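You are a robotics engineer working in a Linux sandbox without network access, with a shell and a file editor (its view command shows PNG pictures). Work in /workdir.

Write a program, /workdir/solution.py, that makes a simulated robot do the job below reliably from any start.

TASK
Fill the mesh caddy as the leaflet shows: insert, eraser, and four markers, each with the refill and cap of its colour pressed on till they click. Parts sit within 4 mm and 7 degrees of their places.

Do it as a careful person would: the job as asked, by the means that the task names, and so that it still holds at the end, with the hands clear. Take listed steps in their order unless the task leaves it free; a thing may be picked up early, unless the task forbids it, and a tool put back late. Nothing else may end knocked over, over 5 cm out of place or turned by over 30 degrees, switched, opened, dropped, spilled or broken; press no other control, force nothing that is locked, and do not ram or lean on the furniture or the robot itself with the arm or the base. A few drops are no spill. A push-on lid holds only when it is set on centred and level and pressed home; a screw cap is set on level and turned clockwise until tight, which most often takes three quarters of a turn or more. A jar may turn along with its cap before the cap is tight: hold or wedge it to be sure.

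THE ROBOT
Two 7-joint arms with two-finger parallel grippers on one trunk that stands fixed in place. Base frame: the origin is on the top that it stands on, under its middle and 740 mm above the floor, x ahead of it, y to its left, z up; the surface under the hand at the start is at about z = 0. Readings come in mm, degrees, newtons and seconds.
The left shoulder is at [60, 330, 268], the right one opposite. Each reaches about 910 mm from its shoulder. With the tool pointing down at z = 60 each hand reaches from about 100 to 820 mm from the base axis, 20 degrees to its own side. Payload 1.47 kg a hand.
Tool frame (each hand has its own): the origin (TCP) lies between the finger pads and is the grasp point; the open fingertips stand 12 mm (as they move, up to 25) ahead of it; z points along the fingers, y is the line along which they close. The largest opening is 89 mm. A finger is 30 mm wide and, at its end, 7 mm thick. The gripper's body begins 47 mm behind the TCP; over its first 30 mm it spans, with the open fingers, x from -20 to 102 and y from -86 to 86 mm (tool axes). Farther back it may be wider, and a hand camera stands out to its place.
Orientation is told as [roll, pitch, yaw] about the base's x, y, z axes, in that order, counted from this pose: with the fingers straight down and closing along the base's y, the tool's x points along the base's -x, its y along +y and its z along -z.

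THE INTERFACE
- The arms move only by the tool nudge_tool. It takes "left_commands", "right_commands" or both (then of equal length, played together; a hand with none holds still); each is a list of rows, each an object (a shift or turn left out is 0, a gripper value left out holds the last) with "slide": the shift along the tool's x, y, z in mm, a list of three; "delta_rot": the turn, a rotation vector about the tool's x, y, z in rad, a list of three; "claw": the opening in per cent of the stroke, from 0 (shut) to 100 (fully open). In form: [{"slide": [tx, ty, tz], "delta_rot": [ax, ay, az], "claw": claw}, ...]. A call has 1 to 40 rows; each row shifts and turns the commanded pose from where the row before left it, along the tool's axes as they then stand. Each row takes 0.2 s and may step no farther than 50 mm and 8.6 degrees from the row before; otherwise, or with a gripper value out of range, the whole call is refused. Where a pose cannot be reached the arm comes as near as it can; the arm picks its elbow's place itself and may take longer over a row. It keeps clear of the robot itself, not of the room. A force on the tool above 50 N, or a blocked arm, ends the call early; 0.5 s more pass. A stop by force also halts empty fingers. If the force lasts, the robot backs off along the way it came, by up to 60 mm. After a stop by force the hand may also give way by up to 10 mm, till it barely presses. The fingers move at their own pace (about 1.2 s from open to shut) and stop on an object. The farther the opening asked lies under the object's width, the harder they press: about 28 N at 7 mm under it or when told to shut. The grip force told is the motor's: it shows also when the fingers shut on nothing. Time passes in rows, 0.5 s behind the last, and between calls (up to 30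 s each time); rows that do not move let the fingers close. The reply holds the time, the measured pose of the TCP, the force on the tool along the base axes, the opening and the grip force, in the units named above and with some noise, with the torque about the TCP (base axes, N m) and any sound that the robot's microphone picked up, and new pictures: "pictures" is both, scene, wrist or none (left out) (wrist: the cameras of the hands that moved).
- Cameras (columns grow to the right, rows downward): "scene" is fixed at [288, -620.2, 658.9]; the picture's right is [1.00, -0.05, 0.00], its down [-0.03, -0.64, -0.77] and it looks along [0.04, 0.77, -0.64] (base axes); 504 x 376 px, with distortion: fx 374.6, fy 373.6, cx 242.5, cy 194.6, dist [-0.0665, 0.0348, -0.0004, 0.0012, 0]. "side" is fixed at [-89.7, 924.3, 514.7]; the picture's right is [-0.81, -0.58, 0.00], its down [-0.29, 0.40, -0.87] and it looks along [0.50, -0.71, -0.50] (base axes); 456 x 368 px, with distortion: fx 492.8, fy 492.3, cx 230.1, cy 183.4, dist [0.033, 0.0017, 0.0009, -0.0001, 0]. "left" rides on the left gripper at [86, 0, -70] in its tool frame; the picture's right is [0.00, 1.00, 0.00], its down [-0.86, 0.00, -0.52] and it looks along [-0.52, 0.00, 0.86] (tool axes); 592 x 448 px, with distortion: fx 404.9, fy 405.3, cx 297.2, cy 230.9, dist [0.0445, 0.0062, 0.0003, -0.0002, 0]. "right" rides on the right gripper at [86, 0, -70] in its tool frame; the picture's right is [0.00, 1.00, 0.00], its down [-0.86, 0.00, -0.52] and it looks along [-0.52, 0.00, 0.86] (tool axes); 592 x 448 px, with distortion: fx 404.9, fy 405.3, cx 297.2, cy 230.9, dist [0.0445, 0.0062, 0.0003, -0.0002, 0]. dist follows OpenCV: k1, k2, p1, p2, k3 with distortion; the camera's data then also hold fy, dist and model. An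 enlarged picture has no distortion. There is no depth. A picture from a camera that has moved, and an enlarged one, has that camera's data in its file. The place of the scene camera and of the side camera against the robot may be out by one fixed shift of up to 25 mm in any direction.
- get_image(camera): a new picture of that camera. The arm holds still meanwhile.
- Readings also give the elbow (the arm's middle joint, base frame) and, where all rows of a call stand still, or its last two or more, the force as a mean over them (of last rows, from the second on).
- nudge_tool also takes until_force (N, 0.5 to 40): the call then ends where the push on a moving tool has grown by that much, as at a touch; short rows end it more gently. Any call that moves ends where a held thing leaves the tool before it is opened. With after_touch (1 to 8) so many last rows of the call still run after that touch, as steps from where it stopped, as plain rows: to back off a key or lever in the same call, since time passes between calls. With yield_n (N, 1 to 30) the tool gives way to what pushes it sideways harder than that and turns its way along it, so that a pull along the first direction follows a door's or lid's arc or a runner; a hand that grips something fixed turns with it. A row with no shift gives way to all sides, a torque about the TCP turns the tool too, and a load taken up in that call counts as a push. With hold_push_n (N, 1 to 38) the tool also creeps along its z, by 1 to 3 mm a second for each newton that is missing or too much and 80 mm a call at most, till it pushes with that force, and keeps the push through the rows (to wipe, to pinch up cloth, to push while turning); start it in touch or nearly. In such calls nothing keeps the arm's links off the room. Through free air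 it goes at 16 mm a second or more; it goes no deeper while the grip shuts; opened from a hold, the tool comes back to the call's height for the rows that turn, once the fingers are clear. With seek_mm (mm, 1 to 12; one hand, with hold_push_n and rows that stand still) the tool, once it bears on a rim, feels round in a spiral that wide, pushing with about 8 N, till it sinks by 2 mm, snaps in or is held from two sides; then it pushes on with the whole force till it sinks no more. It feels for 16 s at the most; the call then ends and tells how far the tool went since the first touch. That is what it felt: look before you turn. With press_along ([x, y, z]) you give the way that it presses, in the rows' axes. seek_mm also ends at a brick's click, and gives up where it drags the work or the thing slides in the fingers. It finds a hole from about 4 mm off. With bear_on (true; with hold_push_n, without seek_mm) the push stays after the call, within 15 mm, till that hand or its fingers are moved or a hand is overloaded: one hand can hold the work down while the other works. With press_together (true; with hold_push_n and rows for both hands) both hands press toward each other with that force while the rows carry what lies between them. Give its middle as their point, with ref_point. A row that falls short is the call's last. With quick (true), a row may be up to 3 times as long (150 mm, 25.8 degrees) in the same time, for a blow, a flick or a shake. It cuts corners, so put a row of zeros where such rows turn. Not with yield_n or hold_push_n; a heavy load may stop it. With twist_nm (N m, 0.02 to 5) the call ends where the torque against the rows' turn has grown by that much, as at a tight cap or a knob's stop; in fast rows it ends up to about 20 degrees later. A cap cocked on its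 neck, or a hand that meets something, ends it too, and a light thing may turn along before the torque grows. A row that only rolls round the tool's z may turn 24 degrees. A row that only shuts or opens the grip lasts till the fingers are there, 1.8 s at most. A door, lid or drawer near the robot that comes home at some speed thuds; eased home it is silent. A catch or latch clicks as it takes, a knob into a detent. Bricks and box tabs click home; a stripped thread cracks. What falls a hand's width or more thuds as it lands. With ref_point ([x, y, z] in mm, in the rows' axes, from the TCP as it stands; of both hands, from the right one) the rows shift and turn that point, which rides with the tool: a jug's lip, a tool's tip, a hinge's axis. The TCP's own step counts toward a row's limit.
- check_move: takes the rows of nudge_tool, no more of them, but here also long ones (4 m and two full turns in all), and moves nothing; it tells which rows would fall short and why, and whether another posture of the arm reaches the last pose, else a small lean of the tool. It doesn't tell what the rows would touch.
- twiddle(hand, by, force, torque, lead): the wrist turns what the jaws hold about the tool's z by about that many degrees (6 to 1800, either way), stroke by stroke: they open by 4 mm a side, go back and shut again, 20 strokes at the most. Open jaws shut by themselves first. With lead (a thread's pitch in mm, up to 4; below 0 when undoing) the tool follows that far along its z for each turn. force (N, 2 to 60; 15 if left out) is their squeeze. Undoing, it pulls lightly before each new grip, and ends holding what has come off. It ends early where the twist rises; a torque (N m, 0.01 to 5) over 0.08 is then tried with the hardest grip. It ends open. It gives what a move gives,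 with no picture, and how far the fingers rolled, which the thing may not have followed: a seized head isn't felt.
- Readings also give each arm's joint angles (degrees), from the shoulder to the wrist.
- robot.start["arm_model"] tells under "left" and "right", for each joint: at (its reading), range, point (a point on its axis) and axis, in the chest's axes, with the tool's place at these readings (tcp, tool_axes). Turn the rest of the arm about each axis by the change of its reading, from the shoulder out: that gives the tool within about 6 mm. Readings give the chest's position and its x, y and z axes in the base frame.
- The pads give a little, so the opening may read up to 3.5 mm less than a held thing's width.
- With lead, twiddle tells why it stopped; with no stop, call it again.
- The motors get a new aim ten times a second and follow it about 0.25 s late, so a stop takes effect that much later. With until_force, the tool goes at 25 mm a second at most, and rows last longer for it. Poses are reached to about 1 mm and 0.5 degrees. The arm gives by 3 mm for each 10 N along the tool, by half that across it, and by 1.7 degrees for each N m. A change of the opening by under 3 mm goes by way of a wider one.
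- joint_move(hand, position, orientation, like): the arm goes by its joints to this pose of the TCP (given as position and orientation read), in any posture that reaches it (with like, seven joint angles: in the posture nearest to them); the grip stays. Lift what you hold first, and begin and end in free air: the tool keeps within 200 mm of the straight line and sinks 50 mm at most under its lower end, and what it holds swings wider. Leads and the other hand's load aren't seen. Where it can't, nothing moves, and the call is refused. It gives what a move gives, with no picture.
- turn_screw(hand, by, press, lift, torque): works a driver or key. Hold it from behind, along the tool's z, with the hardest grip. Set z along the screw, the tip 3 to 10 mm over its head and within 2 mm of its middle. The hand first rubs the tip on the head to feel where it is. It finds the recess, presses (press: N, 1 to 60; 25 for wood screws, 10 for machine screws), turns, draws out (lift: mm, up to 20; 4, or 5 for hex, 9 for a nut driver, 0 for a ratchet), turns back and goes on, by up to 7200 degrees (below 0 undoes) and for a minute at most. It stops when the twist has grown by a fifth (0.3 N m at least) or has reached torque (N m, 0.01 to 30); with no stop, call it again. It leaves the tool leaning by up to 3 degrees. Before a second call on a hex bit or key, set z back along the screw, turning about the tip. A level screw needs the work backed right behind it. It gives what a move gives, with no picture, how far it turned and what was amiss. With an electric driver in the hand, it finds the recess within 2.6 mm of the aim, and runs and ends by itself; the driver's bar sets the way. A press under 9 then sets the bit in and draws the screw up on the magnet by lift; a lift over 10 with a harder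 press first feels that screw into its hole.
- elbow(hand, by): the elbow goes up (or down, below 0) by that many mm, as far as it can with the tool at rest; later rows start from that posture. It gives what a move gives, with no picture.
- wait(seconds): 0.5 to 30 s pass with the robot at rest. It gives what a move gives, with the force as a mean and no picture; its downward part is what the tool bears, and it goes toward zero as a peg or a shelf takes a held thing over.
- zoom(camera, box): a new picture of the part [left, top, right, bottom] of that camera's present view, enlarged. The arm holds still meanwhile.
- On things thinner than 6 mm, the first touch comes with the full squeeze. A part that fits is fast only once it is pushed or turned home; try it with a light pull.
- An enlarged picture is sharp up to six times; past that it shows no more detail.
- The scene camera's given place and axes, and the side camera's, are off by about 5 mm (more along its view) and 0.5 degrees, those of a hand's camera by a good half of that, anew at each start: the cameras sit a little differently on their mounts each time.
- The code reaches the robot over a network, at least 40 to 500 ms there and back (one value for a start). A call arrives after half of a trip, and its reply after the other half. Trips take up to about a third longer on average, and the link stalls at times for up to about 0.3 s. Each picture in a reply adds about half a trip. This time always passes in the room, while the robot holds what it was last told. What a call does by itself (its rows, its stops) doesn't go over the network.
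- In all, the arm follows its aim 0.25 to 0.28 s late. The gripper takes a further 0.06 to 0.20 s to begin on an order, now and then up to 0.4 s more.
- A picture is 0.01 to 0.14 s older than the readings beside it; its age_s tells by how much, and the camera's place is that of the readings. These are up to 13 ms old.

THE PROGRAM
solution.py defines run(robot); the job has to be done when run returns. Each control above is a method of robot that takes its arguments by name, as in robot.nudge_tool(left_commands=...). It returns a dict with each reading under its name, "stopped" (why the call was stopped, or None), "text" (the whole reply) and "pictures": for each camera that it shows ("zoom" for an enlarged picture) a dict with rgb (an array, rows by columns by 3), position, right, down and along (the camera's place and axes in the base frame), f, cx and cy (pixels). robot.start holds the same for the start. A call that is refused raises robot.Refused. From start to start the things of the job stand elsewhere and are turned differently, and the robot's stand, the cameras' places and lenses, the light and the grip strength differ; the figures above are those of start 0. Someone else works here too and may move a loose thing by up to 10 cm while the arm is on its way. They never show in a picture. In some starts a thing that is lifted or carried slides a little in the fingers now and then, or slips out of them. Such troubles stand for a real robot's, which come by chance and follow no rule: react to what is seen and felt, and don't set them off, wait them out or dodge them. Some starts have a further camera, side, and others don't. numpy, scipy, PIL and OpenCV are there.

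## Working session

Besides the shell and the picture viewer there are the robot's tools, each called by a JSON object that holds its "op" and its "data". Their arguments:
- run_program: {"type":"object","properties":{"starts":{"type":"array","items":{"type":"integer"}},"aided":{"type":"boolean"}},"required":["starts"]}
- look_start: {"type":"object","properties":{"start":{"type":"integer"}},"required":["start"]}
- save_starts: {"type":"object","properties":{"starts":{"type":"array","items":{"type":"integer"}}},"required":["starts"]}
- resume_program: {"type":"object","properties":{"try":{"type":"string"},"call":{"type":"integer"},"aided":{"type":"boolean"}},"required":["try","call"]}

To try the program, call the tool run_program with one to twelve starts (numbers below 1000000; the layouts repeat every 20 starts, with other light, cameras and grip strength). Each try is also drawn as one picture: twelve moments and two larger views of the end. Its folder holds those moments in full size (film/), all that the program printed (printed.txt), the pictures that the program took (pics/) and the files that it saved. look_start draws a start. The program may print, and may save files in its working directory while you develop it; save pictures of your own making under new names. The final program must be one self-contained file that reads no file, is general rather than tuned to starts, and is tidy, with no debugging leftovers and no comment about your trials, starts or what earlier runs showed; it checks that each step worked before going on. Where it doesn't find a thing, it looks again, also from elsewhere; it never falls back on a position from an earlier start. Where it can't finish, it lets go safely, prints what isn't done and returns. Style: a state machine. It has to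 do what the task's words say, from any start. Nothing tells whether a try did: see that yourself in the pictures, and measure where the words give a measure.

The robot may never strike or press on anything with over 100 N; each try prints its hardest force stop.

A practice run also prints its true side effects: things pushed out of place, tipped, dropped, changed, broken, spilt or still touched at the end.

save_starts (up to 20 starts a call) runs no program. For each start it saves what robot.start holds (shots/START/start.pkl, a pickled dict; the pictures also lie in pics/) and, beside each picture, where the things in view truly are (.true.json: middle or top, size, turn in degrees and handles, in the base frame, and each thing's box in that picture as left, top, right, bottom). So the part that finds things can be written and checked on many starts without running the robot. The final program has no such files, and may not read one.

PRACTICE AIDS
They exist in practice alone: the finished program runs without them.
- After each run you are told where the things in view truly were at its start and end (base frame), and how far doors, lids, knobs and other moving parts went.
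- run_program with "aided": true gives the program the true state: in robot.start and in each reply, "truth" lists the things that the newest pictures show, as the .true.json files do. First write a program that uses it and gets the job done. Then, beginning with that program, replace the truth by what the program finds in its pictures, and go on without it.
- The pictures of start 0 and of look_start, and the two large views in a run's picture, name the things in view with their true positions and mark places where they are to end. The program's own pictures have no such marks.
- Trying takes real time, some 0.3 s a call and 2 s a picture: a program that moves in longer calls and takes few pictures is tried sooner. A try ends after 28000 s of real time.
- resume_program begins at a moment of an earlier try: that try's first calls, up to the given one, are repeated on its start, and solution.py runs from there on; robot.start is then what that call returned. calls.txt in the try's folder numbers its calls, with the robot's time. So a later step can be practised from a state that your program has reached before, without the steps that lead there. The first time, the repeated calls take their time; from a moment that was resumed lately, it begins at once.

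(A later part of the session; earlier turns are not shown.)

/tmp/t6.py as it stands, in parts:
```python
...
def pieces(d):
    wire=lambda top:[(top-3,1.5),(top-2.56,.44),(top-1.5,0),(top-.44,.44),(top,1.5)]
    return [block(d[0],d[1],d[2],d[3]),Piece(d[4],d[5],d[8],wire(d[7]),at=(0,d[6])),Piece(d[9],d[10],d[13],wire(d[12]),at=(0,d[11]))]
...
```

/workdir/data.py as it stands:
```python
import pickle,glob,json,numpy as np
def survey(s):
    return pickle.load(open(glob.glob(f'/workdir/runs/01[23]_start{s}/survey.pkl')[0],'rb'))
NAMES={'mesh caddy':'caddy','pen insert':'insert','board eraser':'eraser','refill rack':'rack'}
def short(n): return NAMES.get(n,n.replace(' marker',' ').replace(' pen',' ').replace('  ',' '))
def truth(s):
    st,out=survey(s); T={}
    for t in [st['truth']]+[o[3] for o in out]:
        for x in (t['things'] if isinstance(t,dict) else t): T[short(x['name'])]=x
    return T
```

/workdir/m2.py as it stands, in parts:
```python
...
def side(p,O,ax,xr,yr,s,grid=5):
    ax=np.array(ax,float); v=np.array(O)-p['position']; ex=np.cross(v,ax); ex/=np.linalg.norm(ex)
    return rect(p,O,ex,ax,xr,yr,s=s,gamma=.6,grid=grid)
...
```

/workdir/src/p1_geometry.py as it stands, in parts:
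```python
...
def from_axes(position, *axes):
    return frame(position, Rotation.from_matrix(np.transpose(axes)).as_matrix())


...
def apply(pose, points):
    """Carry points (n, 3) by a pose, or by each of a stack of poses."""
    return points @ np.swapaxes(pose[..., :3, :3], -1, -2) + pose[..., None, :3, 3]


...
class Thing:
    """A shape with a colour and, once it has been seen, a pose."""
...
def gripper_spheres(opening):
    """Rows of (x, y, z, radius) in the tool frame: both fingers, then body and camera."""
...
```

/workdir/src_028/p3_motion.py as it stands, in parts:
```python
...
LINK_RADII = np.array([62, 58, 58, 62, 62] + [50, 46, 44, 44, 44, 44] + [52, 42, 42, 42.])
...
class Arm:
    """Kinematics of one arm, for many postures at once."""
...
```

```bash
cd /workdir; cat src/x_log.py src/x_drop.py src/x_snap.py dev.py mkresume.py; ls runs | tail -30
```

```text
# ---- dev logging (never in the final file)
import sys, time, pickle, traceback
_moves = []; _snaps = []; _RESUME = None
def _plain(r): return {k: v for k, v in r.items() if k not in ('pictures', 'text', 'truth', 'arm_model')}
_L = open('log.txt', 'w'); _truth = {}; _views = []; _T0 = time.time()
_NAMES = {'mesh caddy': 'caddy', 'pen insert': 'insert', 'board eraser': 'eraser', 'refill rack': 'rack'}
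def _short(n): return _NAMES.get(n, n.replace(' marker', ' ').replace(' pen', ' ').replace('  ', ' '))
def log(*a): print(*a, file=_L, flush=True)
def _r(v, n=1): return str(np.round(np.asarray(v, float), n).tolist()).replace(' ', '')
def _err(th):
    t = _truth.get(th.name)
    if t is None or th.pose is None: return ''
    e = th.centre - t['centre']
    if th.kind in ROUND: extra = f"tilt {angle_between(th.axis, Z):.1f}/{t['tilt']}"
    else: extra = f"yaw {(np.degrees(np.arctan2(th.pose[1,0], th.pose[0,0])) - t['yaw'] + 90) % 180 - 90:.1f} tilt {t['tilt']}"
    return f'ERR{_r(e)} {extra}'
class _Robot:
    def __init__(s, robot): s._r = robot; s.n = 0; s.start = robot.start; s.Refused = robot.Refused; s.pic = 0; s.last = robot.start
    def __getattr__(s, name):
        def f(**k):
            before = s.last
            try: r = getattr(s._r, name)(**k)
            except s.Refused as e:
                log('    REFUSED', name, str(e)[:60], _r(k.get('position', 0), 0), _r(k.get('like', 0), 0))
                if name == 'joint_move': _moves.append((s.n, k, _plain(before), None))
                raise
            s.n += 1
            if 'left_position' in r: s.last = r
            if name == 'joint_move':
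                _moves.append((s.n, k, _plain(before), _plain(r))); q = np.array(r[k['hand'] + '_joint angles']); way = np.abs(q - before[k['hand'] + '_joint angles']).max()
                if np.abs(q - k['like']).max() > 12 or r['clock'] - before['clock'] > 3 + way / 25: log(f"    #{s.n} ODD joint_move {r['clock'] - before['clock']:.1f}s from {_r(before[k['hand'] + '_joint angles'], 0)} like {_r(k['like'], 0)} got {_r(q, 0)}")
            if name == 'zoom':
                _truth.clear(); _truth.update({_short(t['name']): t for t in r.get('truth') or []}); s.pic += 1
            if r.get('stopped') or r.get('heard'): log(f'    #{s.n} {name} t={r.get("clock")} stopped={str(r.get("stopped"))[:110]} heard={r.get("heard")}')
            if 'would fall short' in r['text'] or 'out of reach' in r['text']: log('    TEXT', r['text'][-300:].replace('\n', ' '))
            return r
        return f
def _wrap(cls, name, after):
    f = getattr(cls, name)
    def g(self, *a, **k):
        r = f(self, *a, **k); after(self, r, *a, **k); return r
    setattr(cls, name, g)
def _save(hand, view, *a):
    d = hand.desk
    _views.append(dict(n=d.robot.pic, call=d.robot.n, side=hand.side, reported=view.reported, mount=hand.mount, opening=hand.opening, focal=view.focal, centre=view.centre,
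                       hold=hand.hold if hand.load else None, load=hand.load and hand.load.name, things={t.name: t.pose for t in d.known()}, truth=dict(_truth),
                       png=cv2.imencode('.png', np.clip(view.rgb * 120, 0, 255).astype(np.uint8))[1]))
_wrap(Hand, 'view', _save)
_wrap(Desk, 'refine', lambda s, m, th, v, sp, *a: log(f'    v{s.robot.pic} refine {th.name} [{m:.2f},{v[-1].outline(th, s.scenery(th)).share if th.pose is not None else 0:.2f}] {_r(th.centre) if th.pose is not None else None} {_err(th)}'))
_f = Desk.refine_hold
def _rh(s, view):
    h0 = view.hand.hold; e0 = _err(view.load); p0 = view.load.pose; _f(s, view); r = np.linalg.norm(apply(view.load.pose - p0, view.load.vertices), axis=1).max()
    log(f'    v{s.robot.pic} hold {r:.2f} change {_r(untwist(view.hand.hold @ inverse(h0))[[0, 2, 4]])} before {e0} after {_err(view.load)}' + (' SLID' if r > 3 else ''))
Desk.refine_hold = _rh
_wrap(Desk, 'calibrate', lambda s, r, h: log(f'    mount {h.side} {_r(untwist(h.mount), 2)} {_err(s.insert)}'))
_wrap(Desk, 'search', lambda s, r, v, n: log('    search', len(v), 'unknown', [t.name for t in s.unknown()]))
_wrap(Desk, 'locate', lambda s, r, h, p: log(f'    v{s.robot.pic} located {p.name} stray={p in s.strays} {_r(p.centre, 0)} up={_r(p.pose[2, :3], 2)} {_err(p)}'))
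_ff = find_fallen
def find_fallen(t, v, o):
    p, q = _ff(t, v, o); log(f'    find_fallen {t.name} views={len(v)} q={q:.2f}', p is not None and (_r(t.at(p).centre, 0), _err(t.at(p)))); return p, q
_wrap(Desk, 'review', lambda s, r, v: r and log(f'    v{s.robot.pic} gone', [t.name for t in r]))
_wrap(Hand, 'settle', lambda s, r, p, *a: log(f'    settle {_r((apply(s.aim, p) - apply(s.pose, p))[0])}'))
_put = Desk.put
def _lp(s, th, pose):
    if pose is not None and th.pose is not None and th not in s.seats and sys._getframe(1).f_code.co_name == 'review':
        e0 = _err(th); _put(s, th, pose); log(f'    v{s.robot.pic} review moved {th.name} {e0} -> {_err(th)}')
    else: _put(s, th, pose)
Desk.put = _lp
def _state(name):
    f = getattr(Job, name)
    def g(self):
        h = self.hand; d = self.desk
        info = f"{self.step.part.name} {h.side} w={h.opening} F={_r(h.read('ft_force'))}" if h else ''
        if name in ('lower', 'press', 'release') and h.load: info += f' over={self.height_over_seat():.1f} misses={self.misses}'
        if name in ('lift', 'align') and h.load: a = h.hold[:3, 2]; info += f' lean={np.degrees(np.arctan2(a[0], -a[2])):.0f}'
        log(f"#{d.robot.n} t={d.readings['clock']} r={time.time() - _T0:.0f} {name} {info}")
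        with suppress(ValueError): _snaps.append(_snapshot(self, name))
        try: return f(self)
        except Trouble as e: log('  TROUBLE', e); raise
    setattr(Job, name, g)
for _n in ('survey', 'choose', 'calibrate', 'approach', 'examine', 'measure', 'put_down', 'grip', 'lift', 'carry', 'align', 'lower', 'press', 'centre', 'release', 'inspect', 'revisit', 'recover', 'finish', 'give_up'):
    if hasattr(Job, _n): _state(_n)
def run(robot):
    r = _Robot(robot)
    try:
        if _RESUME:
            import base64, zlib
            start, snap = pickle.loads(zlib.decompress(base64.b64decode(_RESUME)))
            r.start = {**robot.start, **snap['readings'], **start, 'pictures': {k: {'rgb': np.zeros(v)} for k, v in start['shapes'].items()}}; r.n = snap['call']; r.last = r.start
            job = Job(r); _restore(job, snap); job.begin = getattr(job, snap['state']); job.run()
        else: Job(r).run()
    except Exception: log(traceback.format_exc()); print('CRASH', traceback.format_exc()[-400:])
    pickle.dump(_views, open('views.pkl', 'wb'))
    start = {k: r.start[k] for k in ('arm_model', 'chest position', 'chest axes')}; start['shapes'] = {k: v['rgb'].shape for k, v in r.start['pictures'].items()}
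    pickle.dump((start, _snaps, _moves), open('snaps.pkl', 'wb'))


# ---- dev drop injection (never in the final file)
_DROPS = {}; _DROP_KINDS = ('barrel', 'refill', 'cap')
_swing = Hand.swing
def _drop_swing(s, pose, posture):
    if not _DROPS:
        g = _DROPS['rng'] = np.random.default_rng(int(s.desk.robot.start['pictures']['scene']['rgb'].sum()) % 100003)
        for k in _DROP_KINDS: _DROPS[f'{COLOURS[g.integers(4)]} {k}'] = 1
        _DROPS['eraser'] = 1
        _DROPS['insert'] = 1
    if s.load and _DROPS.pop(s.load.name, None):
        f = _DROPS['rng'].uniform(0.6, 1); mid = s.posture + f * (posture - s.posture)
        with suppress(s.desk.robot.Refused): _swing(s, s.arm.forward(mid[None])[0][0], mid)
        log(f'    DROP {s.load.name} f={f:.2f} at {_r(s.load.at(s.pose @ s.hold).centre, 0)}')
        s.open_to(s.opening + 8); s.open_to(0)
        raise Trouble('injected drop')
    _swing(s, pose, posture)
Hand.swing = _drop_swing


# ---- dev snapshots (never in the final file)
def angle_between(a, b): return np.degrees(np.arccos(np.clip(unit(a) @ unit(b), -1, 1)))
def _enc(v, d):
    if isinstance(v, Thing): return ('T', d.things.index(v))
    if isinstance(v, Hand): return ('H', d.hands.index(v))
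    if isinstance(v, tuple) and hasattr(v, '_fields'): return ('N', type(v).__name__, [_enc(x, d) for x in v])
    if isinstance(v, dict): return ('D', [(_enc(a, d), _enc(b, d)) for a, b in v.items()])
    if isinstance(v, (list, tuple, set)): return ('L', type(v).__name__, [_enc(x, d) for x in v])
    if isinstance(v, np.ndarray): return ('A', v.tolist())
    return ('V', v.item() if isinstance(v, np.generic) else v)
def _dec(v, d):
    k = v[0]
    if k == 'T': return d.things[v[1]]
    if k == 'H': return d.hands[v[1]]
    if k == 'N': return globals()[v[1]](*[_dec(x, d) for x in v[2]])
    if k == 'D': return {_dec(a, d): _dec(b, d) for a, b in v[1]}
    if k == 'L': return {'list': list, 'tuple': tuple, 'set': set}[v[1]](_dec(x, d) for x in v[2])
    return np.array(v[1]) if k == 'A' else v[1]
def _snapshot(job, state):
    d = job.desk; pick = lambda o, skip: {k: _enc(v, d) for k, v in vars(o).items() if k not in skip and not callable(v)}
    return dict(state=state, call=d.robot.n, readings={k: v for k, v in d.readings.items() if k not in ('pictures', 'text', 'truth', 'arm_model')},
                job=pick(job, ('desk', 'stages')), desk=pick(d, ('robot', 'readings', 'views')), poses=[_enc(t.pose, d) for t in d.things],
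                hands=[pick(h, ('desk', 'arm', 'random')) for h in d.hands])
def _restore(job, snap):
    d = job.desk
    for o, part in ((job, snap['job']), (d, snap['desk']), *zip(d.hands, snap['hands'])):
        for k, v in part.items(): setattr(o, k, _dec(v, d))
    for t, p in zip(d.things, snap['poses']): t.pose = _dec(p, d)
    for h in d.hands: h.refused = h.refused.reshape(-1, 7)
    d.readings = {**d.readings, **snap['readings']}
import sys,time,pickle; sys.path.insert(0,'/workdir')
from data import *
import cv2
for _f in ('p1_geometry','p2_vision','p3_motion','p4_desk','p5_job'): exec(compile(open(f'/workdir/src/{_f}.py').read(),f'/workdir/src/{_f}.py','exec'))
class FH:
    def __init__(s,side): s.side=side; s.mount=np.eye(4); s.opening=88.8; s.calibrated=False; s.load=None
def load_views(s):
    st,out=survey(s); H={k:FH(k) for k in ('left','right')}
    return [View(o[2],H[o[0]]) for o in out],H,st
def true_thing(n,t):
    kind=n.split()[-1]; col={'caddy':'black','insert':'black','eraser':'yellow','rack':'white','leaflet':'white'}.get(kind,n.split()[0])
    th=Thing(kind,col); c=np.array(t['centre'])
    if kind=='leaflet':
        th.pose=frame([c[0],c[1],0])@turn(Z,t['yaw'])@frame([0,-96.5,6])@turn(X,LT); return th
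    R=turn(Z,t['yaw'])@turn(X,t['tilt'])
    th.pose=frame(c)@R@frame(-th.middle); return th
def draw(view,things,others=(),k=2):
    im=cv2.resize(np.clip(view.rgb[...,::-1]*140,0,255).astype(np.uint8),None,fx=k,fy=k,interpolation=cv2.INTER_CUBIC)
    al=[t for t in list(things)+list(others) if t.pose is not None]
    for t in things:
        if t.pose is None: continue
        o=view.outline(t,[x for x in al if x is not t])
        if len(o.points)==0: continue
        px=view.project(apply(t.pose,o.points)); e,f=view.edges(t,o,3)
        for p,q,ff in zip(px,e,f):
            ok=ff and np.linalg.norm(p-q)<1.5
            cv2.circle(im,tuple(((p+.5)*k*16-8).astype(int)),12,(0,255,0) if ok else (0,0,255),-1,cv2.LINE_AA,4)
    for pc in view.fingers.pieces:
        h=cv2.convexHull((view.project(apply(view.fingers.pose,pc.vertices))*k).astype(np.int32)); cv2.polylines(im,[h],True,(255,255,0),1)
    return im
COLS=[Thing('column',pose=frame([60,y,0]),pieces=[drum(66,[(0,0),(15,0)]),drum(48,[(15,0),(268,0)])]) for y in (330,-330)]
LT=60
def crop(view,th,others,px=300,k=None):
    p=view.project(apply(th.pose,th.vertices)); c=(p.min(0)+p.max(0))/2; r=np.ptp(p,axis=0).max()/2+12
    k=px/(2*r); im=draw(view,[th],others,k=k)
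    return cv2.getRectSubPix(im,(px,px),tuple(map(float,(c+.5)*k)))
import glob
KIND=lambda n:(n.split()[-1],{'caddy':'black','insert':'black','eraser':'yellow','rack':'white','leaflet':'white'}.get(n,n.split()[0]))
def logged(run):
    """views of a logged run: dict n -> View with .things (belief), .true, .rec"""
    out={}
    for r in pickle.load(open(glob.glob(f'/workdir/runs/{run}/views.pkl')[0],'rb')):
        h=FH(r['side']); h.mount=r['mount']; h.opening=r['opening']; h.calibrated=not np.allclose(h.mount,np.eye(4))
        if r['load']: h.load=Thing(*KIND(r['load'])); h.hold=r['hold']
        P=r['reported']; rgb=cv2.imdecode(r['png'],1)
        v=View(dict(position=P[:3,3],right=P[:3,0],down=P[:3,1],along=P[:3,2],f=r['focal'],cx=r['centre'][0],cy=r['centre'][1],rgb=rgb),h)
        v.rgb=rgb.astype(np.float32)/120; v.rec=r
        v.things={n:Thing(*KIND(n),p) for n,p in r['things'].items()}
        v.true={n:true_thing(n,t) for n,t in r['truth'].items() if 'box' not in n}
        out[r['n']]=v
    return out
def sheet(ims,cols,name='v/a.png'):
    ims=list(ims)
    while len(ims)%cols: ims.append(ims[0]*0)
    cv2.imwrite('/workdir/'+name,np.vstack([np.hstack(ims[i:i+cols]) for i in range(0,len(ims),cols)]))
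exec(open('/workdir/src/x_snap.py').read())
class FR:
    class Refused(Exception): pass
def snap_job(run,call,state=None):
    start,snaps,_=pickle.load(open(glob.glob(f'/workdir/runs/{run}/snaps.pkl')[0],'rb'))
    snap=[s for s in snaps if s['call']==call and state in (None,s['state'])][0]
    r=FR(); r.start={**start,**snap['readings']}; job=Job(r); _restore(job,snap); return job
"""mkresume.py RUN CALL [state]: build solution.py that goes on from that snapshot"""
import sys,pickle,base64,zlib,subprocess
start,snaps,_=pickle.load(open(f'/workdir/runs/{sys.argv[1]}/snaps.pkl','rb'))
snap=[s for s in snaps if s['call']==int(sys.argv[2]) and (len(sys.argv)<4 or s['state']==sys.argv[3])][0]
subprocess.run(['/workdir/build.sh','src/x_snap.py','src/x_log.py',*sys.argv[4:]])
open('/workdir/solution.py','a').write(f"_RESUME = {base64.b64encode(zlib.compress(pickle.dumps((start,snap),2))).decode()!r}\n")
print('resumes',snap['state'],'at',snap['call'])
027_start108
027_start109
027_start112
027_start114
027_start117
027_start119
028_start13001
028_start14010
028_start15014
028_start16015
028_start17017
028_start18018
028_start19019
028_start20022
028_start21027
028_start22028
028_start23033
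028_start24036
029_start200
029_start201
029_start203
029_start204
029_start205
029_start207
029_start208
029_start209
029_start212
029_start214
029_start217
029_start219
```

```bash
cd /workdir; grep -n "#5[6-9][0-9] \|#6[0-1][0-9] \|TROUBLE" runs/029_start201/log.txt | sed -n 1,60p | cut -c1-220; echo; grep -n "stopped=" runs/029_start203/log.txt | grep -v "stopped=None" | grep -v -i "touch" | cut -c1-250 | tail
```

```text
29:  TROUBLE the insert is not where it was
44:  TROUBLE injected drop
49:  TROUBLE the insert is not in the caddy
171:  TROUBLE injected drop
178:  TROUBLE the blue barrel is not in the insert
207:#568 t=1051.5 r=1018 align blue barrel right w=20.1 F=[0.6,-0.5,-0.8] lean=90
211:#576 t=1060.2 r=1026 lower blue barrel right w=20.1 F=[0.5,0.3,-0.5] over=58.3 misses=0
212:#578 t=1069.4 r=1033 release blue barrel right w=20.1 F=[0.5,-0.7,-0.7] over=0.4 misses=0
213:#580 t=1073.5 r=1034 inspect blue barrel right w=30.4 F=[0.5,-0.1,-1.1]
215:#584 t=1078.2 r=1038 choose blue barrel right w=30.4 F=[-0.5,-0.4,-0.3]
216:#584 t=1078.2 r=1056 approach green barrel right w=30.4 F=[-0.5,-0.4,-0.3]
217:    #585 ODD joint_move 6.8s from [75.0,59.0,-3.0,60.0,-49.0,137.0,136.0] like [66.0,44.0,-4.0,69.0,-32.0,120.0,111.0] got [67.0,44.0,-4.0,69.0,-31.0,120.0,110.0]
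220:#593 t=1096.0 r=1065 grip green barrel right w=30.4 F=[0.1,0.1,0.5]
222:#596 t=1102.0 r=1068 lift green barrel right w=20.4 F=[0.6,0.3,-0.9] lean=90
223:#598 t=1105.8 r=1071 put_down green barrel right w=20.4 F=[0.2,0.1,-0.5]
225:#606 t=1123.9 r=1083 choose green barrel right w=30.4 F=[-0.5,0.1,-0.1]
226:#606 t=1123.9 r=1086 approach green barrel left w=89.0 F=[-0.2,-0.5,-0.2]
227:    #608 ODD joint_move 1.3s from [26.0,18.0,-2.0,60.0,1.0,40.0,53.0] like [-25.0,-2.0,-3.0,77.0,-2.0,46.0,51.0] got [21.0,14.0,-4.0,64.0,2.0,40.0,51.0]
228:    #608 joint_move t=1128.3 stopped=stopped (right hand): the force on the tool passed its limit at 50 N (the readings are from after the stop); t heard=None
229:  TROUBLE the right arm was stopped on its way
230:#608 t=1128.3 r=1088 recover green barrel left w=89.0 F=[0.7,-0.2,0.8]
231:#609 t=1130.8 r=1090 choose green barrel left w=30.7 F=[0.3,0.8,-0.6]
232:#609 t=1130.8 r=1091 approach green barrel left w=30.7 F=[0.3,0.8,-0.6]
233:    #610 ODD joint_move 2.7s from [21.0,14.0,-4.0,64.0,2.0,40.0,51.0] like [-36.0,6.0,-3.0,96.0,2.0,58.0,55.0] got [19.0,11.0,-5.0,68.0,3.0,40.0,50.0]
234:    #610 joint_move t=1133.5 stopped=stopped (right hand): the force on the tool passed its limit at 50 N (the readings are from after the stop); t heard=None
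235:  TROUBLE the right arm was stopped on its way
236:#610 t=1133.5 r=1092 recover green barrel left w=30.7 F=[-1.0,-0.2,0.1]
237:#610 t=1133.5 r=1092 choose green barrel left w=30.7 F=[-1.0,-0.2,0.1]
238:#610 t=1133.5 r=1095 approach green barrel left w=30.7 F=[-1.0,-0.2,0.1]
239:    #611 ODD joint_move 3.9s from [19.0,11.0,-5.0,68.0,3.0,40.0,50.0] like [-19.0,-2.0,-3.0,82.0,5.0,49.0,50.0] got [-1.0,-2.0,-20.0,82.0,4.0,49.0,51.0]
339:  TROUBLE injected drop
344:  TROUBLE the black refill is not in the black barrel
352:  TROUBLE the black refill is not where it was
479:  TROUBLE injected drop
484:  TROUBLE the black cap is not in the black barrel
510:  TROUBLE there is too little room around the black cap
606:  TROUBLE the black cap does not go into the black barrel
686:  TROUBLE the black cap does not go into the black barrel
766:  TROUBLE the black cap does not go into the black barrel
869:  TROUBLE the black cap does not go into the black barrel
948:  TROUBLE the black cap does not go into the black barrel
1028:  TROUBLE the black cap does not go into the black barrel

423:    #1177 joint_move t=2255.7 stopped=stopped (right hand): the force on the tool passed its limit at 50 N (the readings are from after the stop); t heard=None
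429:    #1178 joint_move t=2259.8 stopped=stopped (right hand): the force on the tool passed its limit at 50 N (the readings are from after the stop); t heard=None
435:    #1179 joint_move t=2264.0 stopped=stopped (right hand): the force on the tool passed its limit at 50 N (the readings are from after the stop); t heard=None
513:    #1335 nudge_tool t=2512.1 stopped=stopped in row 7 (right hand): the force on the tool changed by as much as was asked; the commanded pose now l heard=None
575:    #1461 nudge_tool t=2715.0 stopped=stopped in row 7 (left hand): the force on the tool changed by as much as was asked; the commanded pose now li heard=None
599:    #1507 nudge_tool t=2789.3 stopped=stopped in row 6 (right hand): the force on the tool changed by as much as was asked; the commanded pose now l heard=None
655:    #1650 nudge_tool t=3055.5 stopped=stopped in row 8 (left hand): the force on the tool changed by as much as was asked; the commanded pose now li heard=None
668:    #1692 nudge_tool t=3133.4 stopped=stopped in row 5 (left hand): the force on the tool changed by as much as was asked; the commanded pose now li heard=None
683:    #1728 nudge_tool t=3207.7 stopped=stopped in row 4 (left hand): the force on the tool changed by as much as was asked; the commanded pose now li heard=None
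701:    #1779 nudge_tool t=3309.4 stopped=stopped in row 23 (left hand): the force on the tool changed by as much as was asked; the commanded pose now l heard=None
```

```bash
cd /workdir; cat > t23.py <<'E'
from dev import *
for run,calls in (('029_start201',(606,612)),('029_start203',(1170,1180))):
    start,snaps,moves=pickle.load(open(f'runs/{run}/snaps.pkl','rb'))
    for n,k,b,a in moves:
        if calls[0]<=n<=calls[1]:
            s=k['hand']
            print(run,n,s,'from',np.round(b[s+'_position']),np.round(b[s+'_orientation']),np.round(b[s+'_joint angles']),'like',np.round(k['like']))
            if a: print('    to',np.round(a[s+'_position']),np.round(a[s+'_orientation']),np.round(a[s+'_joint angles']),a['stopped'],a[s+'_ft_force'],a[s+'_wrist_torque'],'other',np.round(a[('left' if s=='right' else 'right')+'_joint angles']),np.round(a[('left' if s=='right' else 'right')+'_position']))
E
python3 t23.py
```

```text
029_start201 607 right from [375. 334. 181.] [ -15.    0. -180.] [62. 48.  2. 58.  6. 60. 60.] like [25. 18. -2. 60. -0. 40. 53.]
    to [712. -45. 635.] [-57.  32. 132.] [26. 18. -2. 60.  1. 40. 53.] None [-0.7, -0.2, 0.0] [0.02, 0.01, 0.0] other [-87. -10.  -3. 110.  -0.  80. 112.] [ 61. 758. 335.]
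029_start201 608 right from [712. -45. 635.] [-57.  32. 132.] [26. 18. -2. 60.  1. 40. 53.] like [-25.  -2.  -3.  77.  -2.  46.  51.]
    to [ 718. -115.  643.] [-57.  33. 128.] [21. 14. -4. 64.  2. 40. 51.] stopped (right hand): the force on the tool passed its limit at 50 N (the readings are from after the stop); the commanded pose is now the measured one [-0.6, -0.1, 0.4] [0.0, 0.05, 0.08] other [-87. -10.  -3. 110.  -0.  80. 112.] [ 62. 758. 335.]
029_start201 610 right from [ 718. -115.  643.] [-57.  33. 128.] [21. 14. -4. 64.  2. 40. 51.] like [-36.   6.  -3.  96.   2.  58.  55.]
    to [ 718. -147.  630.] [-54.  32. 127.] [19. 11. -5. 68.  3. 40. 50.] stopped (right hand): the force on the tool passed its limit at 50 N (the readings are from after the stop); the commanded pose is now the measured one [-3.0, -0.8, 1.0] [-0.03, -0.05, -0.06] other [-87. -10.  -3. 110.  -0.  80. 112.] [ 61. 758. 336.]
029_start201 611 right from [ 718. -147.  630.] [-54.  32. 127.] [19. 11. -5. 68.  3. 40. 50.] like [-19.  -2.  -3.  82.   5.  49.  50.]
    to [ 628. -542.  604.] [-46.  26.  96.] [ -1.  -2. -20.  82.   4.  49.  51.] None [-1.2, 0.0, -0.6] [-0.05, 0.02, 0.0] other [-87. -10.  -3. 110.  -0.  80. 112.] [ 61. 758. 336.]
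029_start201 612 right from [ 628. -542.  604.] [-46.  26.  96.] [ -1.  -2. -20.  82.   4.  49.  51.] like [-55.  -9.  -1.  96.   4.  62.  49.]
    to [ 365. -769.  491.] [-27.  17.  70.] [-53.  -9.  -4.  96.   3.  62.  49.] None [-0.2, 0.1, 0.7] [0.03, 0.06, 0.01] other [-87. -10.  -3. 110.  -0.  80. 112.] [ 61. 758. 336.]
029_start203 1173 right from [209. 174. 180.] [15. -0.  0.] [  94.   34.  -37.   84. -149.  -57.   49.] like [  32.   24.  -27.   80. -102.   -4.   51.]
    to [ 777. -116.  437.] [ 75.  27. -88.] [  31.   23.  -25.   81. -103.   -3.   51.] None [-4.1, 1.2, 2.0] [-0.01, 0.02, 0.0] other [-86. -10.  -3. 110.  -1.  80.  67.] [ 62. 757. 335.]
029_start203 1174 right from [ 777. -116.  437.] [ 75.  27. -88.] [  31.   23.  -25.   81. -103.   -3.   51.] like [-29.  10. -15.  89. -53.  42.  49.]
    to [ 778. -143.  452.] [ 75.  33. -93.] [ 28.  21. -23.  83. -97.  -2.  49.] stopped (right hand): the force on the tool passed its limit at 52 N (the readings are from after the stop); the commanded pose is now the measured one [-7.6, -3.7, 1.5] [0.0, -0.09, -0.12] other [-86. -10.  -3. 110.  -1.  80.  67.] [ 61. 757. 335.]
029_start203 1176 right from [ 779. -141.  450.] [ 74.  33. -93.] [ 28.  21. -23.  83. -97.  -1.  49.] like [-15.  10. -16.  90. -71.  22.  47.]
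    to [ 778. -166.  461.] [ 75.  38. -96.] [  26.   19.  -22.   84. -100.    0.   56.] stopped (right hand): the force on the tool passed its limit at 50 N (the readings are from after the stop); the commanded pose is now the measured one [-3.3, -1.9, -1.9] [0.02, -0.04, -0.01] other [-86. -10.  -3. 110.  -1.  80.  67.] [ 61. 757. 335.]
029_start203 1177 right from [ 778. -166.  461.] [ 75.  38. -96.] [  26.   19.  -22.   84. -100.    0.   56.] like [ -5.  10. -13.  91. -67.   7.  55.]
    to [ 775. -242.  492.] [  71.   51. -106.] [ 18.  15. -19.  88. -87.  -1.  54.] stopped (right hand): the force on the tool passed its limit at 50 N (the readings are from after the stop); the commanded pose is now the measured one [-5.0, -4.0, 0.3] [0.07, -0.09, -0.07] other [-86. -10.  -3. 110.  -1.  80.  67.] [ 60. 757. 335.]
029_start203 1178 right from [ 775. -242.  492.] [  71.   51. -106.] [ 18.  15. -19.  88. -87.  -1.  54.] like [-27.  -0.  -9.  95. -46.  36.  50.]
    to [ 772. -260.  500.] [  71.   54. -110.] [ 17.  13. -19.  89. -86.   2.  56.] stopped (right hand): the force on the tool passed its limit at 50 N (the readings are from after the stop); the commanded pose is now the measured one [-8.4, -1.6, -0.8] [0.01, -0.08, -0.08] other [-86. -10.  -3. 111.  -1.  80.  67.] [ 61. 757. 334.]
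029_start203 1179 right from [ 772. -260.  500.] [  71.   54. -110.] [ 17.  13. -19.  89. -86.   2.  56.] like [-12.   5. -14.  97. -57.  24.  57.]
    to [ 772. -313.  506.] [  67.   58. -120.] [ 15.  12. -20.  90. -80.   5.  56.] stopped (right hand): the force on the tool passed its limit at 50 N (the readings are from after the stop); the commanded pose is now the measured one [0.2, -0.5, 0.1] [0.0, 0.02, 0.02] other [-86. -10.  -3. 111.  -1.  80.  67.] [ 62. 757. 334.]
029_start203 1180 right from [ 772. -313.  506.] [  67.   58. -120.] [ 15.  12. -20.  90. -80.   5.  56.] like [-21.   8. -15.  99. -50.  32.  49.]
    to [ 573. -761.  420.] [ 23.  53. 141.] [-20.   8. -16.  99. -50.  32.  50.] None [-0.4, 0.0, 0.2] [0.02, 0.02, 0.01] other [-86. -10.  -3. 111.  -1.  80.  67.] [ 62. 757. 334.]
```

```bash
cd /workdir; ls runs/029_start201 runs/029_start201/film; python3 -c "
import cv2,numpy as np
a=cv2.imread('start0/pics/000_scene.png'); b=cv2.imread('start0/pics/000_side.png')
b=cv2.resize(b,(int(b.shape[1]*a.shape[0]/b.shape[0]),a.shape[0]))
cv2.imwrite('v/a.png',cv2.resize(np.hstack([a,b]),None,fx=1.5,fy=1.5))"
```

```text
runs/029_start201:
calls.txt
film
film.png
log.txt
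pics
printed.txt
snaps.pkl
solution.py
views.pkl

runs/029_start201/film:
00_0s.png
01_66s.png
02_157s.png
03_249s.png
04_406s.png
05_766s.png
06_945s.png
07_1295s.png
08_1597s.png
09_1972s.png
10_2689s.png
11_2906s.png
```

View /workdir/v/a.png

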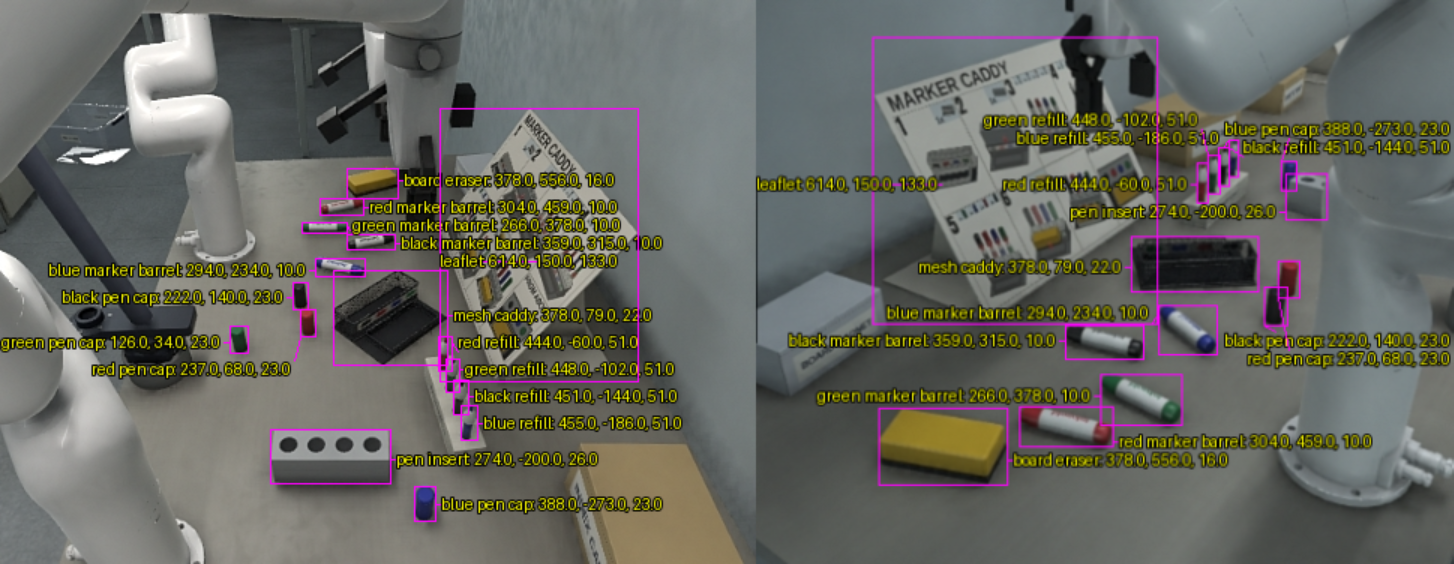

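```bash
cd /workdir; cat > t23.py <<'E'
from dev import *
import os
for path in sorted(glob.glob('runs/02[0-9]_*/snaps.pkl')):
    run=path.split('/')[1]
    try: start,snaps,moves=pickle.load(open(path,'rb'))
    except Exception: continue
    if not moves: continue
    arms={s:Arm(start['arm_model'][s],from_axes(start['chest position'],*start['chest axes'])) for s in ('left','right')}
    far=[];hit=[];back=[];side=[]
    for n,k,b,a in moves:
        if not a: continue
        s=k['hand']; q=np.linspace(b[s+'_joint angles'],a[s+'_joint angles'],20)
        tools,links=arms[s].links(q); sp=gripper_spheres(a[s+'_width'])
        P=np.concatenate([apply(tools,sp[:,:3]),links],1); R=np.r_[sp[:,3],LINK_RADII]
        x=(P[...,0]+R)
        (hit if a['stopped'] else far).append(x[-1].max() if a['stopped'] else x.max())
        back.append((P[...,0]-R).min()); side.append((np.abs(P[...,1])+R).max())
    d=snaps[-1]['poses'][0]; L=Thing('leaflet',pose=np.array(d[1])) if d[0]=='A' else None
    print(run,'far',np.round(sorted(far)[-3:]),'hit',np.round(hit),'back',round(min(back)),'side',round(max(side)),'leaflet top x',L and round(apply(L.pose,L.pieces[1].vertices)[:,0].max()))
E
OMP_NUM_THREADS=1 python3 t23.py
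```

```text
020_start0 far [666. 693. 696.] hit [] back -263 side 884 leaflet top x 685
020_start1 far [681. 697. 727.] hit [] back -263 side 937 leaflet top x 646
020_start10 far [665. 673. 712.] hit [] back -264 side 882 leaflet top x 703
020_start11 far [672. 678. 693.] hit [] back -264 side 864 leaflet top x 715
020_start12 far [659. 690. 691.] hit [] back -274 side 876 leaflet top x 669
020_start2 far [700. 700. 701.] hit [] back -263 side 907 leaflet top x 698
020_start4 far [623. 631. 631.] hit [] back -263 side 878 leaflet top x 716
020_start5 far [647. 651. 660.] hit [] back -263 side 881 leaflet top x 704
020_start6 far [656. 682. 683.] hit [] back -263 side 883 leaflet top x 658
020_start7 far [656. 658. 662.] hit [] back -263 side 883 leaflet top x 717
020_start8 far [670. 671. 675.] hit [] back -263 side 880 leaflet top x 682
020_start9 far [635. 674. 676.] hit [] back -263 side 883 leaflet top x 695
021_start1 far [563. 593. 727.] hit [] back -263 side 838 leaflet top x 646
021_start10 far [556. 558. 565.] hit [] back -263 side 838 leaflet top x 703
021_start13 far [511. 514. 573.] hit [] back -263 side 838 leaflet top x 657
021_start14 far [527. 560. 561.] hit [] back -263 side 838 leaflet top x 655
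021_start15 far [564. 570. 571.] hit [] back -264 side 838 leaflet top x 705
021_start16 far [444. 469. 540.] hit [] back -263 side 838 leaflet top x None
021_start17 far [469. 589. 593.] hit [] back -263 side 837 leaflet top x 699
021_start18 far [578. 587. 608.] hit [] back -263 side 838 leaflet top x 695
021_start19 far [590. 591. 600.] hit [] back -264 side 838 leaflet top x 690
021_start2 far [587. 592. 592.] hit [] back -263 side 838 leaflet top x 698
021_start3 far [604. 647. 647.] hit [] back -264 side 838 leaflet top x 699
022_start1 far [643. 643. 727.] hit [] back -263 side 883 leaflet top x 646
022_start10 far [661. 673. 674.] hit [] back -263 side 869 leaflet top x 703
022_start13 far [623. 624. 660.] hit [] back -263 side 882 leaflet top x 657
022_start14 far [655. 659. 681.] hit [] back -264 side 875 leaflet top x 655
022_start15 far [667. 679. 682.] hit [] back -264 side 882 leaflet top x 705
022_start16 far [599. 616. 618.] hit [] back -263 side 882 leaflet top x 644
022_start17 far [645. 680. 680.] hit [] back -263 side 881 leaflet top x 699
022_start18 far [653. 660. 733.] hit [] back -263 side 880 leaflet top x 695
022_start19 far [650. 651. 651.] hit [] back -263 side 881 leaflet top x 690
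022_start2 far [671. 673. 673.] hit [] back -263 side 919 leaflet top x 698
022_start3 far [647. 669. 671.] hit [] back -263 side 870 leaflet top x 699
024_start1 far [604. 605. 727.] hit [] back -263 side 842 leaflet top x 646
024_start20 far [676. 690. 692.] hit [] back -264 side 884 leaflet top x 671
024_start21 far [640. 643. 726.] hit [] back -263 side 881 leaflet top x 644
024_start22 far [645. 655. 675.] hit [] back -263 side 893 leaflet top x 687
024_start23 far [670. 676. 687.] hit [] back -263 side 857 leaflet top x 699
024_start24 far [621. 626. 626.] hit [] back -263 side 879 leaflet top x 711
024_start25 far [650. 650. 655.] hit [] back -263 side 882 leaflet top x 695
024_start26 far [634. 679. 681.] hit [] back -263 side 882 leaflet top x 658
024_start27 far [687. 696. 710.] hit [] back -263 side 883 leaflet top x 712
024_start28 far [676. 676. 678.] hit [] back -263 side 882 leaflet top x 686
024_start29 far [640. 652. 690.] hit [] back -263 side 882 leaflet top x 689
024_start31 far [643. 651. 652.] hit [] back -264 side 865 leaflet top x 710
025_start1 far [639. 642. 727.] hit [] back -263 side 882 leaflet top x 646
025_start30 far [661. 662. 668.] hit [] back -264 side 870 leaflet top x 703
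025_start32 far [653. 690. 691.] hit [] back -276 side 878 leaflet top x 671
025_start33 far [621. 622. 662.] hit [] back -263 side 882 leaflet top x 656
025_start34 far [656. 659. 691.] hit [] back -263 side 874 leaflet top x 656
025_start35 far [665. 679. 681.] hit [] back -263 side 882 leaflet top x 702
025_start36 far [602. 604. 653.] hit [] back -263 side 881 leaflet top x 646
025_start37 far [643. 663. 663.] hit [] back -263 side 882 leaflet top x 707
025_start38 far [653. 658. 733.] hit [] back -263 side 881 leaflet top x 692
025_start39 far [648. 650. 652.] hit [] back -263 side 882 leaflet top x 690
025_start41 far [646. 646. 725.] hit [] back -263 side 882 leaflet top x 643
025_start5 far [654. 674. 698.] hit [] back -263 side 881 leaflet top x 704
027_start100 far [654. 676. 711.] hit [] back -263 side 881 leaflet top x 673
027_start101 far [593. 604. 610.] hit [453.] back -263 side 839 leaflet top x 642
027_start103 far [676. 679. 685.] hit [] back -263 side 871 leaflet top x 706
027_start104 far [627. 651. 652.] hit [] back -263 side 880 leaflet top x 718
027_start105 far [603. 603. 609.] hit [] back -263 side 842 leaflet top x 696
027_start107 far [595. 604. 608.] hit [] back -264 side 843 leaflet top x 711
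027_start108 far [693. 707. 707.] hit [] back -263 side 876 leaflet top x 685
027_start109 far [624. 675. 677.] hit [] back -263 side 874 leaflet top x 693
027_start112 far [669. 689. 689.] hit [370.] back -276 side 884 leaflet top x 669
027_start114 far [630. 669. 683.] hit [] back -264 side 879 leaflet top x 653
027_start117 far [644. 648. 652.] hit [] back -263 side 868 leaflet top x 700
027_start119 far [651. 655. 655.] hit [] back -264 side 883 leaflet top x 689
029_start200 far [650. 677. 712.] hit [] back -263 side 881 leaflet top x 675
029_start201 far [668. 742. 753.] hit [749. 749.] back -264 side 884 leaflet top x 644
029_start203 far [791. 800. 807.] hit [808. 808. 803. 800. 799.] back -263 side 935 leaflet top x 696
029_start204 far [652. 653. 669.] hit [] back -263 side 880 leaflet top x 716
029_start205 far [666. 677. 696.] hit [] back -264 side 867 leaflet top x 698
029_start207 far [615. 617. 620.] hit [] back -263 side 883 leaflet top x 708
029_start208 far [633. 740. 765.] hit [] back -264 side 846 leaflet top x 687
029_start209 far [655. 745. 746.] hit [] back -263 side 883 leaflet top x 692
029_start212 far [690. 690. 712.] hit [] back -272 side 882 leaflet top x 675
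029_start214 far [685. 701. 702.] hit [] back -263 side 876 leaflet top x 651
029_start217 far [640. 681. 682.] hit [] back -263 side 868 leaflet top x 700
029_start219 far [719. 719. 719.] hit [] back -263 side 886 leaflet top x 690
```

```bash
cd /workdir; grep -n "joint_move.*stopped=" runs/027_start101/log.txt runs/027_start112/log.txt | cut -c1-200; sed -n 476,535p runs/029_start201/log.txt | cut -c1-200
```

```text
runs/027_start101/log.txt:28:    #82 joint_move t=136.5 stopped=stopped (right hand): the held thing left the tool; the commanded pose is now the measured one heard=thud
runs/027_start112/log.txt:395:    #893 joint_move t=1426.4 stopped=stopped (left hand): the held thing left the tool; the commanded pose is now the measured one heard=thud
#1060 t=1888.9 r=1754 carry black cap right w=22.2 F=[-1.0,0.1,0.3]
    DROP black cap f=0.89 at [315.0,-78.0,180.0]
    #1062 nudge_tool t=1892.8 stopped=None heard=thud
  TROUBLE injected drop
#1063 t=1894.3 r=1759 recover black cap right w=0.0 F=[-0.5,0.1,-0.6]
#1063 t=1894.3 r=1759 choose black cap right w=0.0 F=[-0.5,0.1,-0.6]
#1063 t=1894.3 r=1759 revisit black cap right w=0.0 F=[-0.5,0.1,-0.6]
    v199 refine black cap [0.29,0.85] [298.7,-31.4,111.8] ERR[56.7,108.6,100.8] tilt 0.0/90
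  TROUBLE the black cap is not in the black barrel
#1070 t=1904.5 r=1765 recover black cap right w=88.8 F=[-0.7,0.3,-0.2]
#1070 t=1904.5 r=1765 survey black cap right w=88.8 F=[-0.7,0.3,-0.2]
    search 6 unknown []
#1090 t=1934.6 r=1785 choose black cap right w=88.8 F=[0.9,0.9,-0.1]
#1090 t=1934.6 r=1785 examine black cap right w=88.8 F=[0.9,0.9,-0.1]
    find_fallen black cap views=4 q=0.80 ('[242.0,-141.0,12.0]', 'ERR[0.4,-0.6,0.5] tilt 89.8/90')
    v209 located black cap stray=False [242.0,-140.0,11.0] up=[-1.0,-0.0,0.0] ERR[0.1,-0.3,0.2] tilt 90.0/90
#1131 t=2001.3 r=1827 choose black cap right w=88.8 F=[-0.8,0.0,-0.3]
#1131 t=2001.3 r=1829 measure black cap right w=88.8 F=[-0.8,0.0,-0.3]
    v215 refine caddy [0.96,0.62] [360.2,-17.0,22.7] ERR[0.2,0.0,0.7] yaw 0.4 tilt 0
    v215 refine insert [0.86,0.55] [337.3,5.9,30.0] ERR[-0.7,-0.1,-0.0] yaw 0.3 tilt 180
    v215 refine black barrel [0.87,0.41] [297.6,-32.1,51.6] ERR[-0.4,-0.1,-0.4] tilt 0.0/0
    v215 refine red barrel [1.00,0.22] [325.2,-6.4,51.6] ERR[0.2,-0.4,-0.4] tilt 0.0/0
    v215 refine blue barrel [0.95,0.25] [349.2,19.7,51.6] ERR[0.2,-0.3,-0.4] tilt 0.0/0
    v215 refine green barrel [0.97,0.24] [375.7,43.6,51.6] ERR[-0.3,-0.4,-0.4] tilt 0.0/0
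    v215 refine green refill [0.00,0.00] [375.9,43.5,79.7] ERR[-0.1,-0.5,-0.3] tilt 0.0/0
    v215 refine blue refill [0.00,0.00] [349.4,19.5,79.7] ERR[0.4,-0.5,-0.3] tilt 0.0/0
    v215 refine red refill [0.00,0.00] [325.4,-6.4,79.7] ERR[0.4,-0.4,-0.3] tilt 0.0/0
    v215 refine black refill [0.98,0.45] [297.7,-32.1,79.7] ERR[-0.3,-0.1,-0.3] tilt 0.0/0
    v215 refine green cap [0.93,0.86] [375.7,43.5,111.8] ERR[-0.3,-0.5,-0.2] tilt 0.0/0
    v215 refine blue cap [0.95,0.87] [349.2,19.5,111.8] ERR[0.2,-0.5,-0.2] tilt 0.0/0
    v215 refine red cap [0.90,0.86] [325.3,-6.4,111.8] ERR[0.3,-0.4,-0.2] tilt 0.0/0
#1140 t=2019.8 r=1843 approach black cap right w=88.8 F=[0.7,-0.4,-0.9]
    #1141 ODD joint_move 4.4s from [41.0,9.0,6.0,109.0,-6.0,80.0,154.0] like [71.0,-14.0,0.0,143.0,-26.0,83.0,147.0] got [69.0,-14.0,2.0,143.0,-26.0,83.0,147.0]
    v217 refine black cap [0.87,1.00] [241.8,-139.8,8.1] ERR[-0.2,0.2,-2.9] tilt 90.0/90
  TROUBLE there is too little room around the black cap
#1148 t=2034.0 r=1851 recover black cap right w=31.4 F=[-0.1,-0.4,-0.6]
#1149 t=2036.6 r=1852 choose black cap right w=31.4 F=[0.2,-0.5,-0.8]
#1149 t=2036.6 r=1858 approach black cap right w=31.4 F=[0.2,-0.5,-0.8]
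    v219 refine black cap [0.80,1.00] [243.4,-143.6,5.2] ERR[1.4,-3.6,-5.8] tilt 90.0/90
#1156 t=2054.9 r=1868 grip black cap right w=31.4 F=[0.8,0.3,0.1]
    settle [-0.4,-0.1,-0.2]
#1160 t=2062.1 r=1872 lift black cap right w=22.8 F=[-0.6,0.5,0.4] lean=65
#1162 t=2065.9 r=1876 put_down black cap right w=22.8 F=[-0.2,-0.4,0.3]
    settle [0.6,-0.2,0.0]
#1175 t=2092.1 r=1898 choose black cap right w=31.8 F=[-0.8,0.5,0.2]
#1175 t=2092.1 r=1901 approach black cap left w=88.9 F=[-0.1,1.1,0.1]
    #1176 ODD joint_move 5.4s from [41.0,36.0,5.0,90.0,50.0,95.0,-134.0] like [4.0,11.0,1.0,98.0,38.0,92.0,-130.0] got [5.0,11.0,1.0,98.0,38.0,92.0,-130.0]
    v220 review moved black cap ERR[-8.0,1.0,-0.5] tilt 0.0/180 -> ERR[1.3,-0.0,-0.5] tilt 0.0/180
    v221 refine black cap [0.87,1.00] [249.0,158.9,22.5] ERR[1.0,-0.1,-0.5] tilt 0.0/180
#1187 t=2116.7 r=1914 grip black cap left w=31.7 F=[-0.4,-0.8,0.2]
    settle [0.1,0.1,-0.9]
#1196 t=2130.0 r=1921 lift black cap left w=22.5 F=[-0.6,-0.2,-0.5] lean=-15
#1198 t=2133.8 r=1924 carry black cap left w=22.5 F=[0.4,0.7,-0.1]
    v222 hold 0.29 change [-0.2,-0.2,-0.0] before ERR[0.8,0.4,0.3] tilt 0.2/180 after ERR[0.9,0.5,0.6] tilt 0.2/180
    v222 refine black barrel [0.95,0.43] [298.9,-31.7,51.6] ERR[0.9,0.3,-0.4] tilt 0.0/0
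    v223 hold 0.14 change [-0.1,-0.1,-0.0] before ERR[1.2,0.7,0.9] tilt 0.2/180 after ERR[1.3,0.7,1.0] tilt 0.2/180
    v223 refine black barrel [0.89,0.45] [298.9,-31.5,51.6] ERR[0.9,0.5,-0.4] tilt 0.0/0
#1206 t=2143.4 r=1933 align black cap left w=22.5 F=[-0.5,-1.4,-0.1] lean=-15
    v224 hold 0.28 change [-0.2,-0.1,-0.1] before ERR[0.9,0.5,0.8] tilt 0.2/180 after ERR[1.0,0.6,1.0] tilt 0.3/180
    v224 refine black barrel [0.93,0.45] [298.8,-31.8,51.6] ERR[0.8,0.2,-0.4] tilt 0.0/0
```

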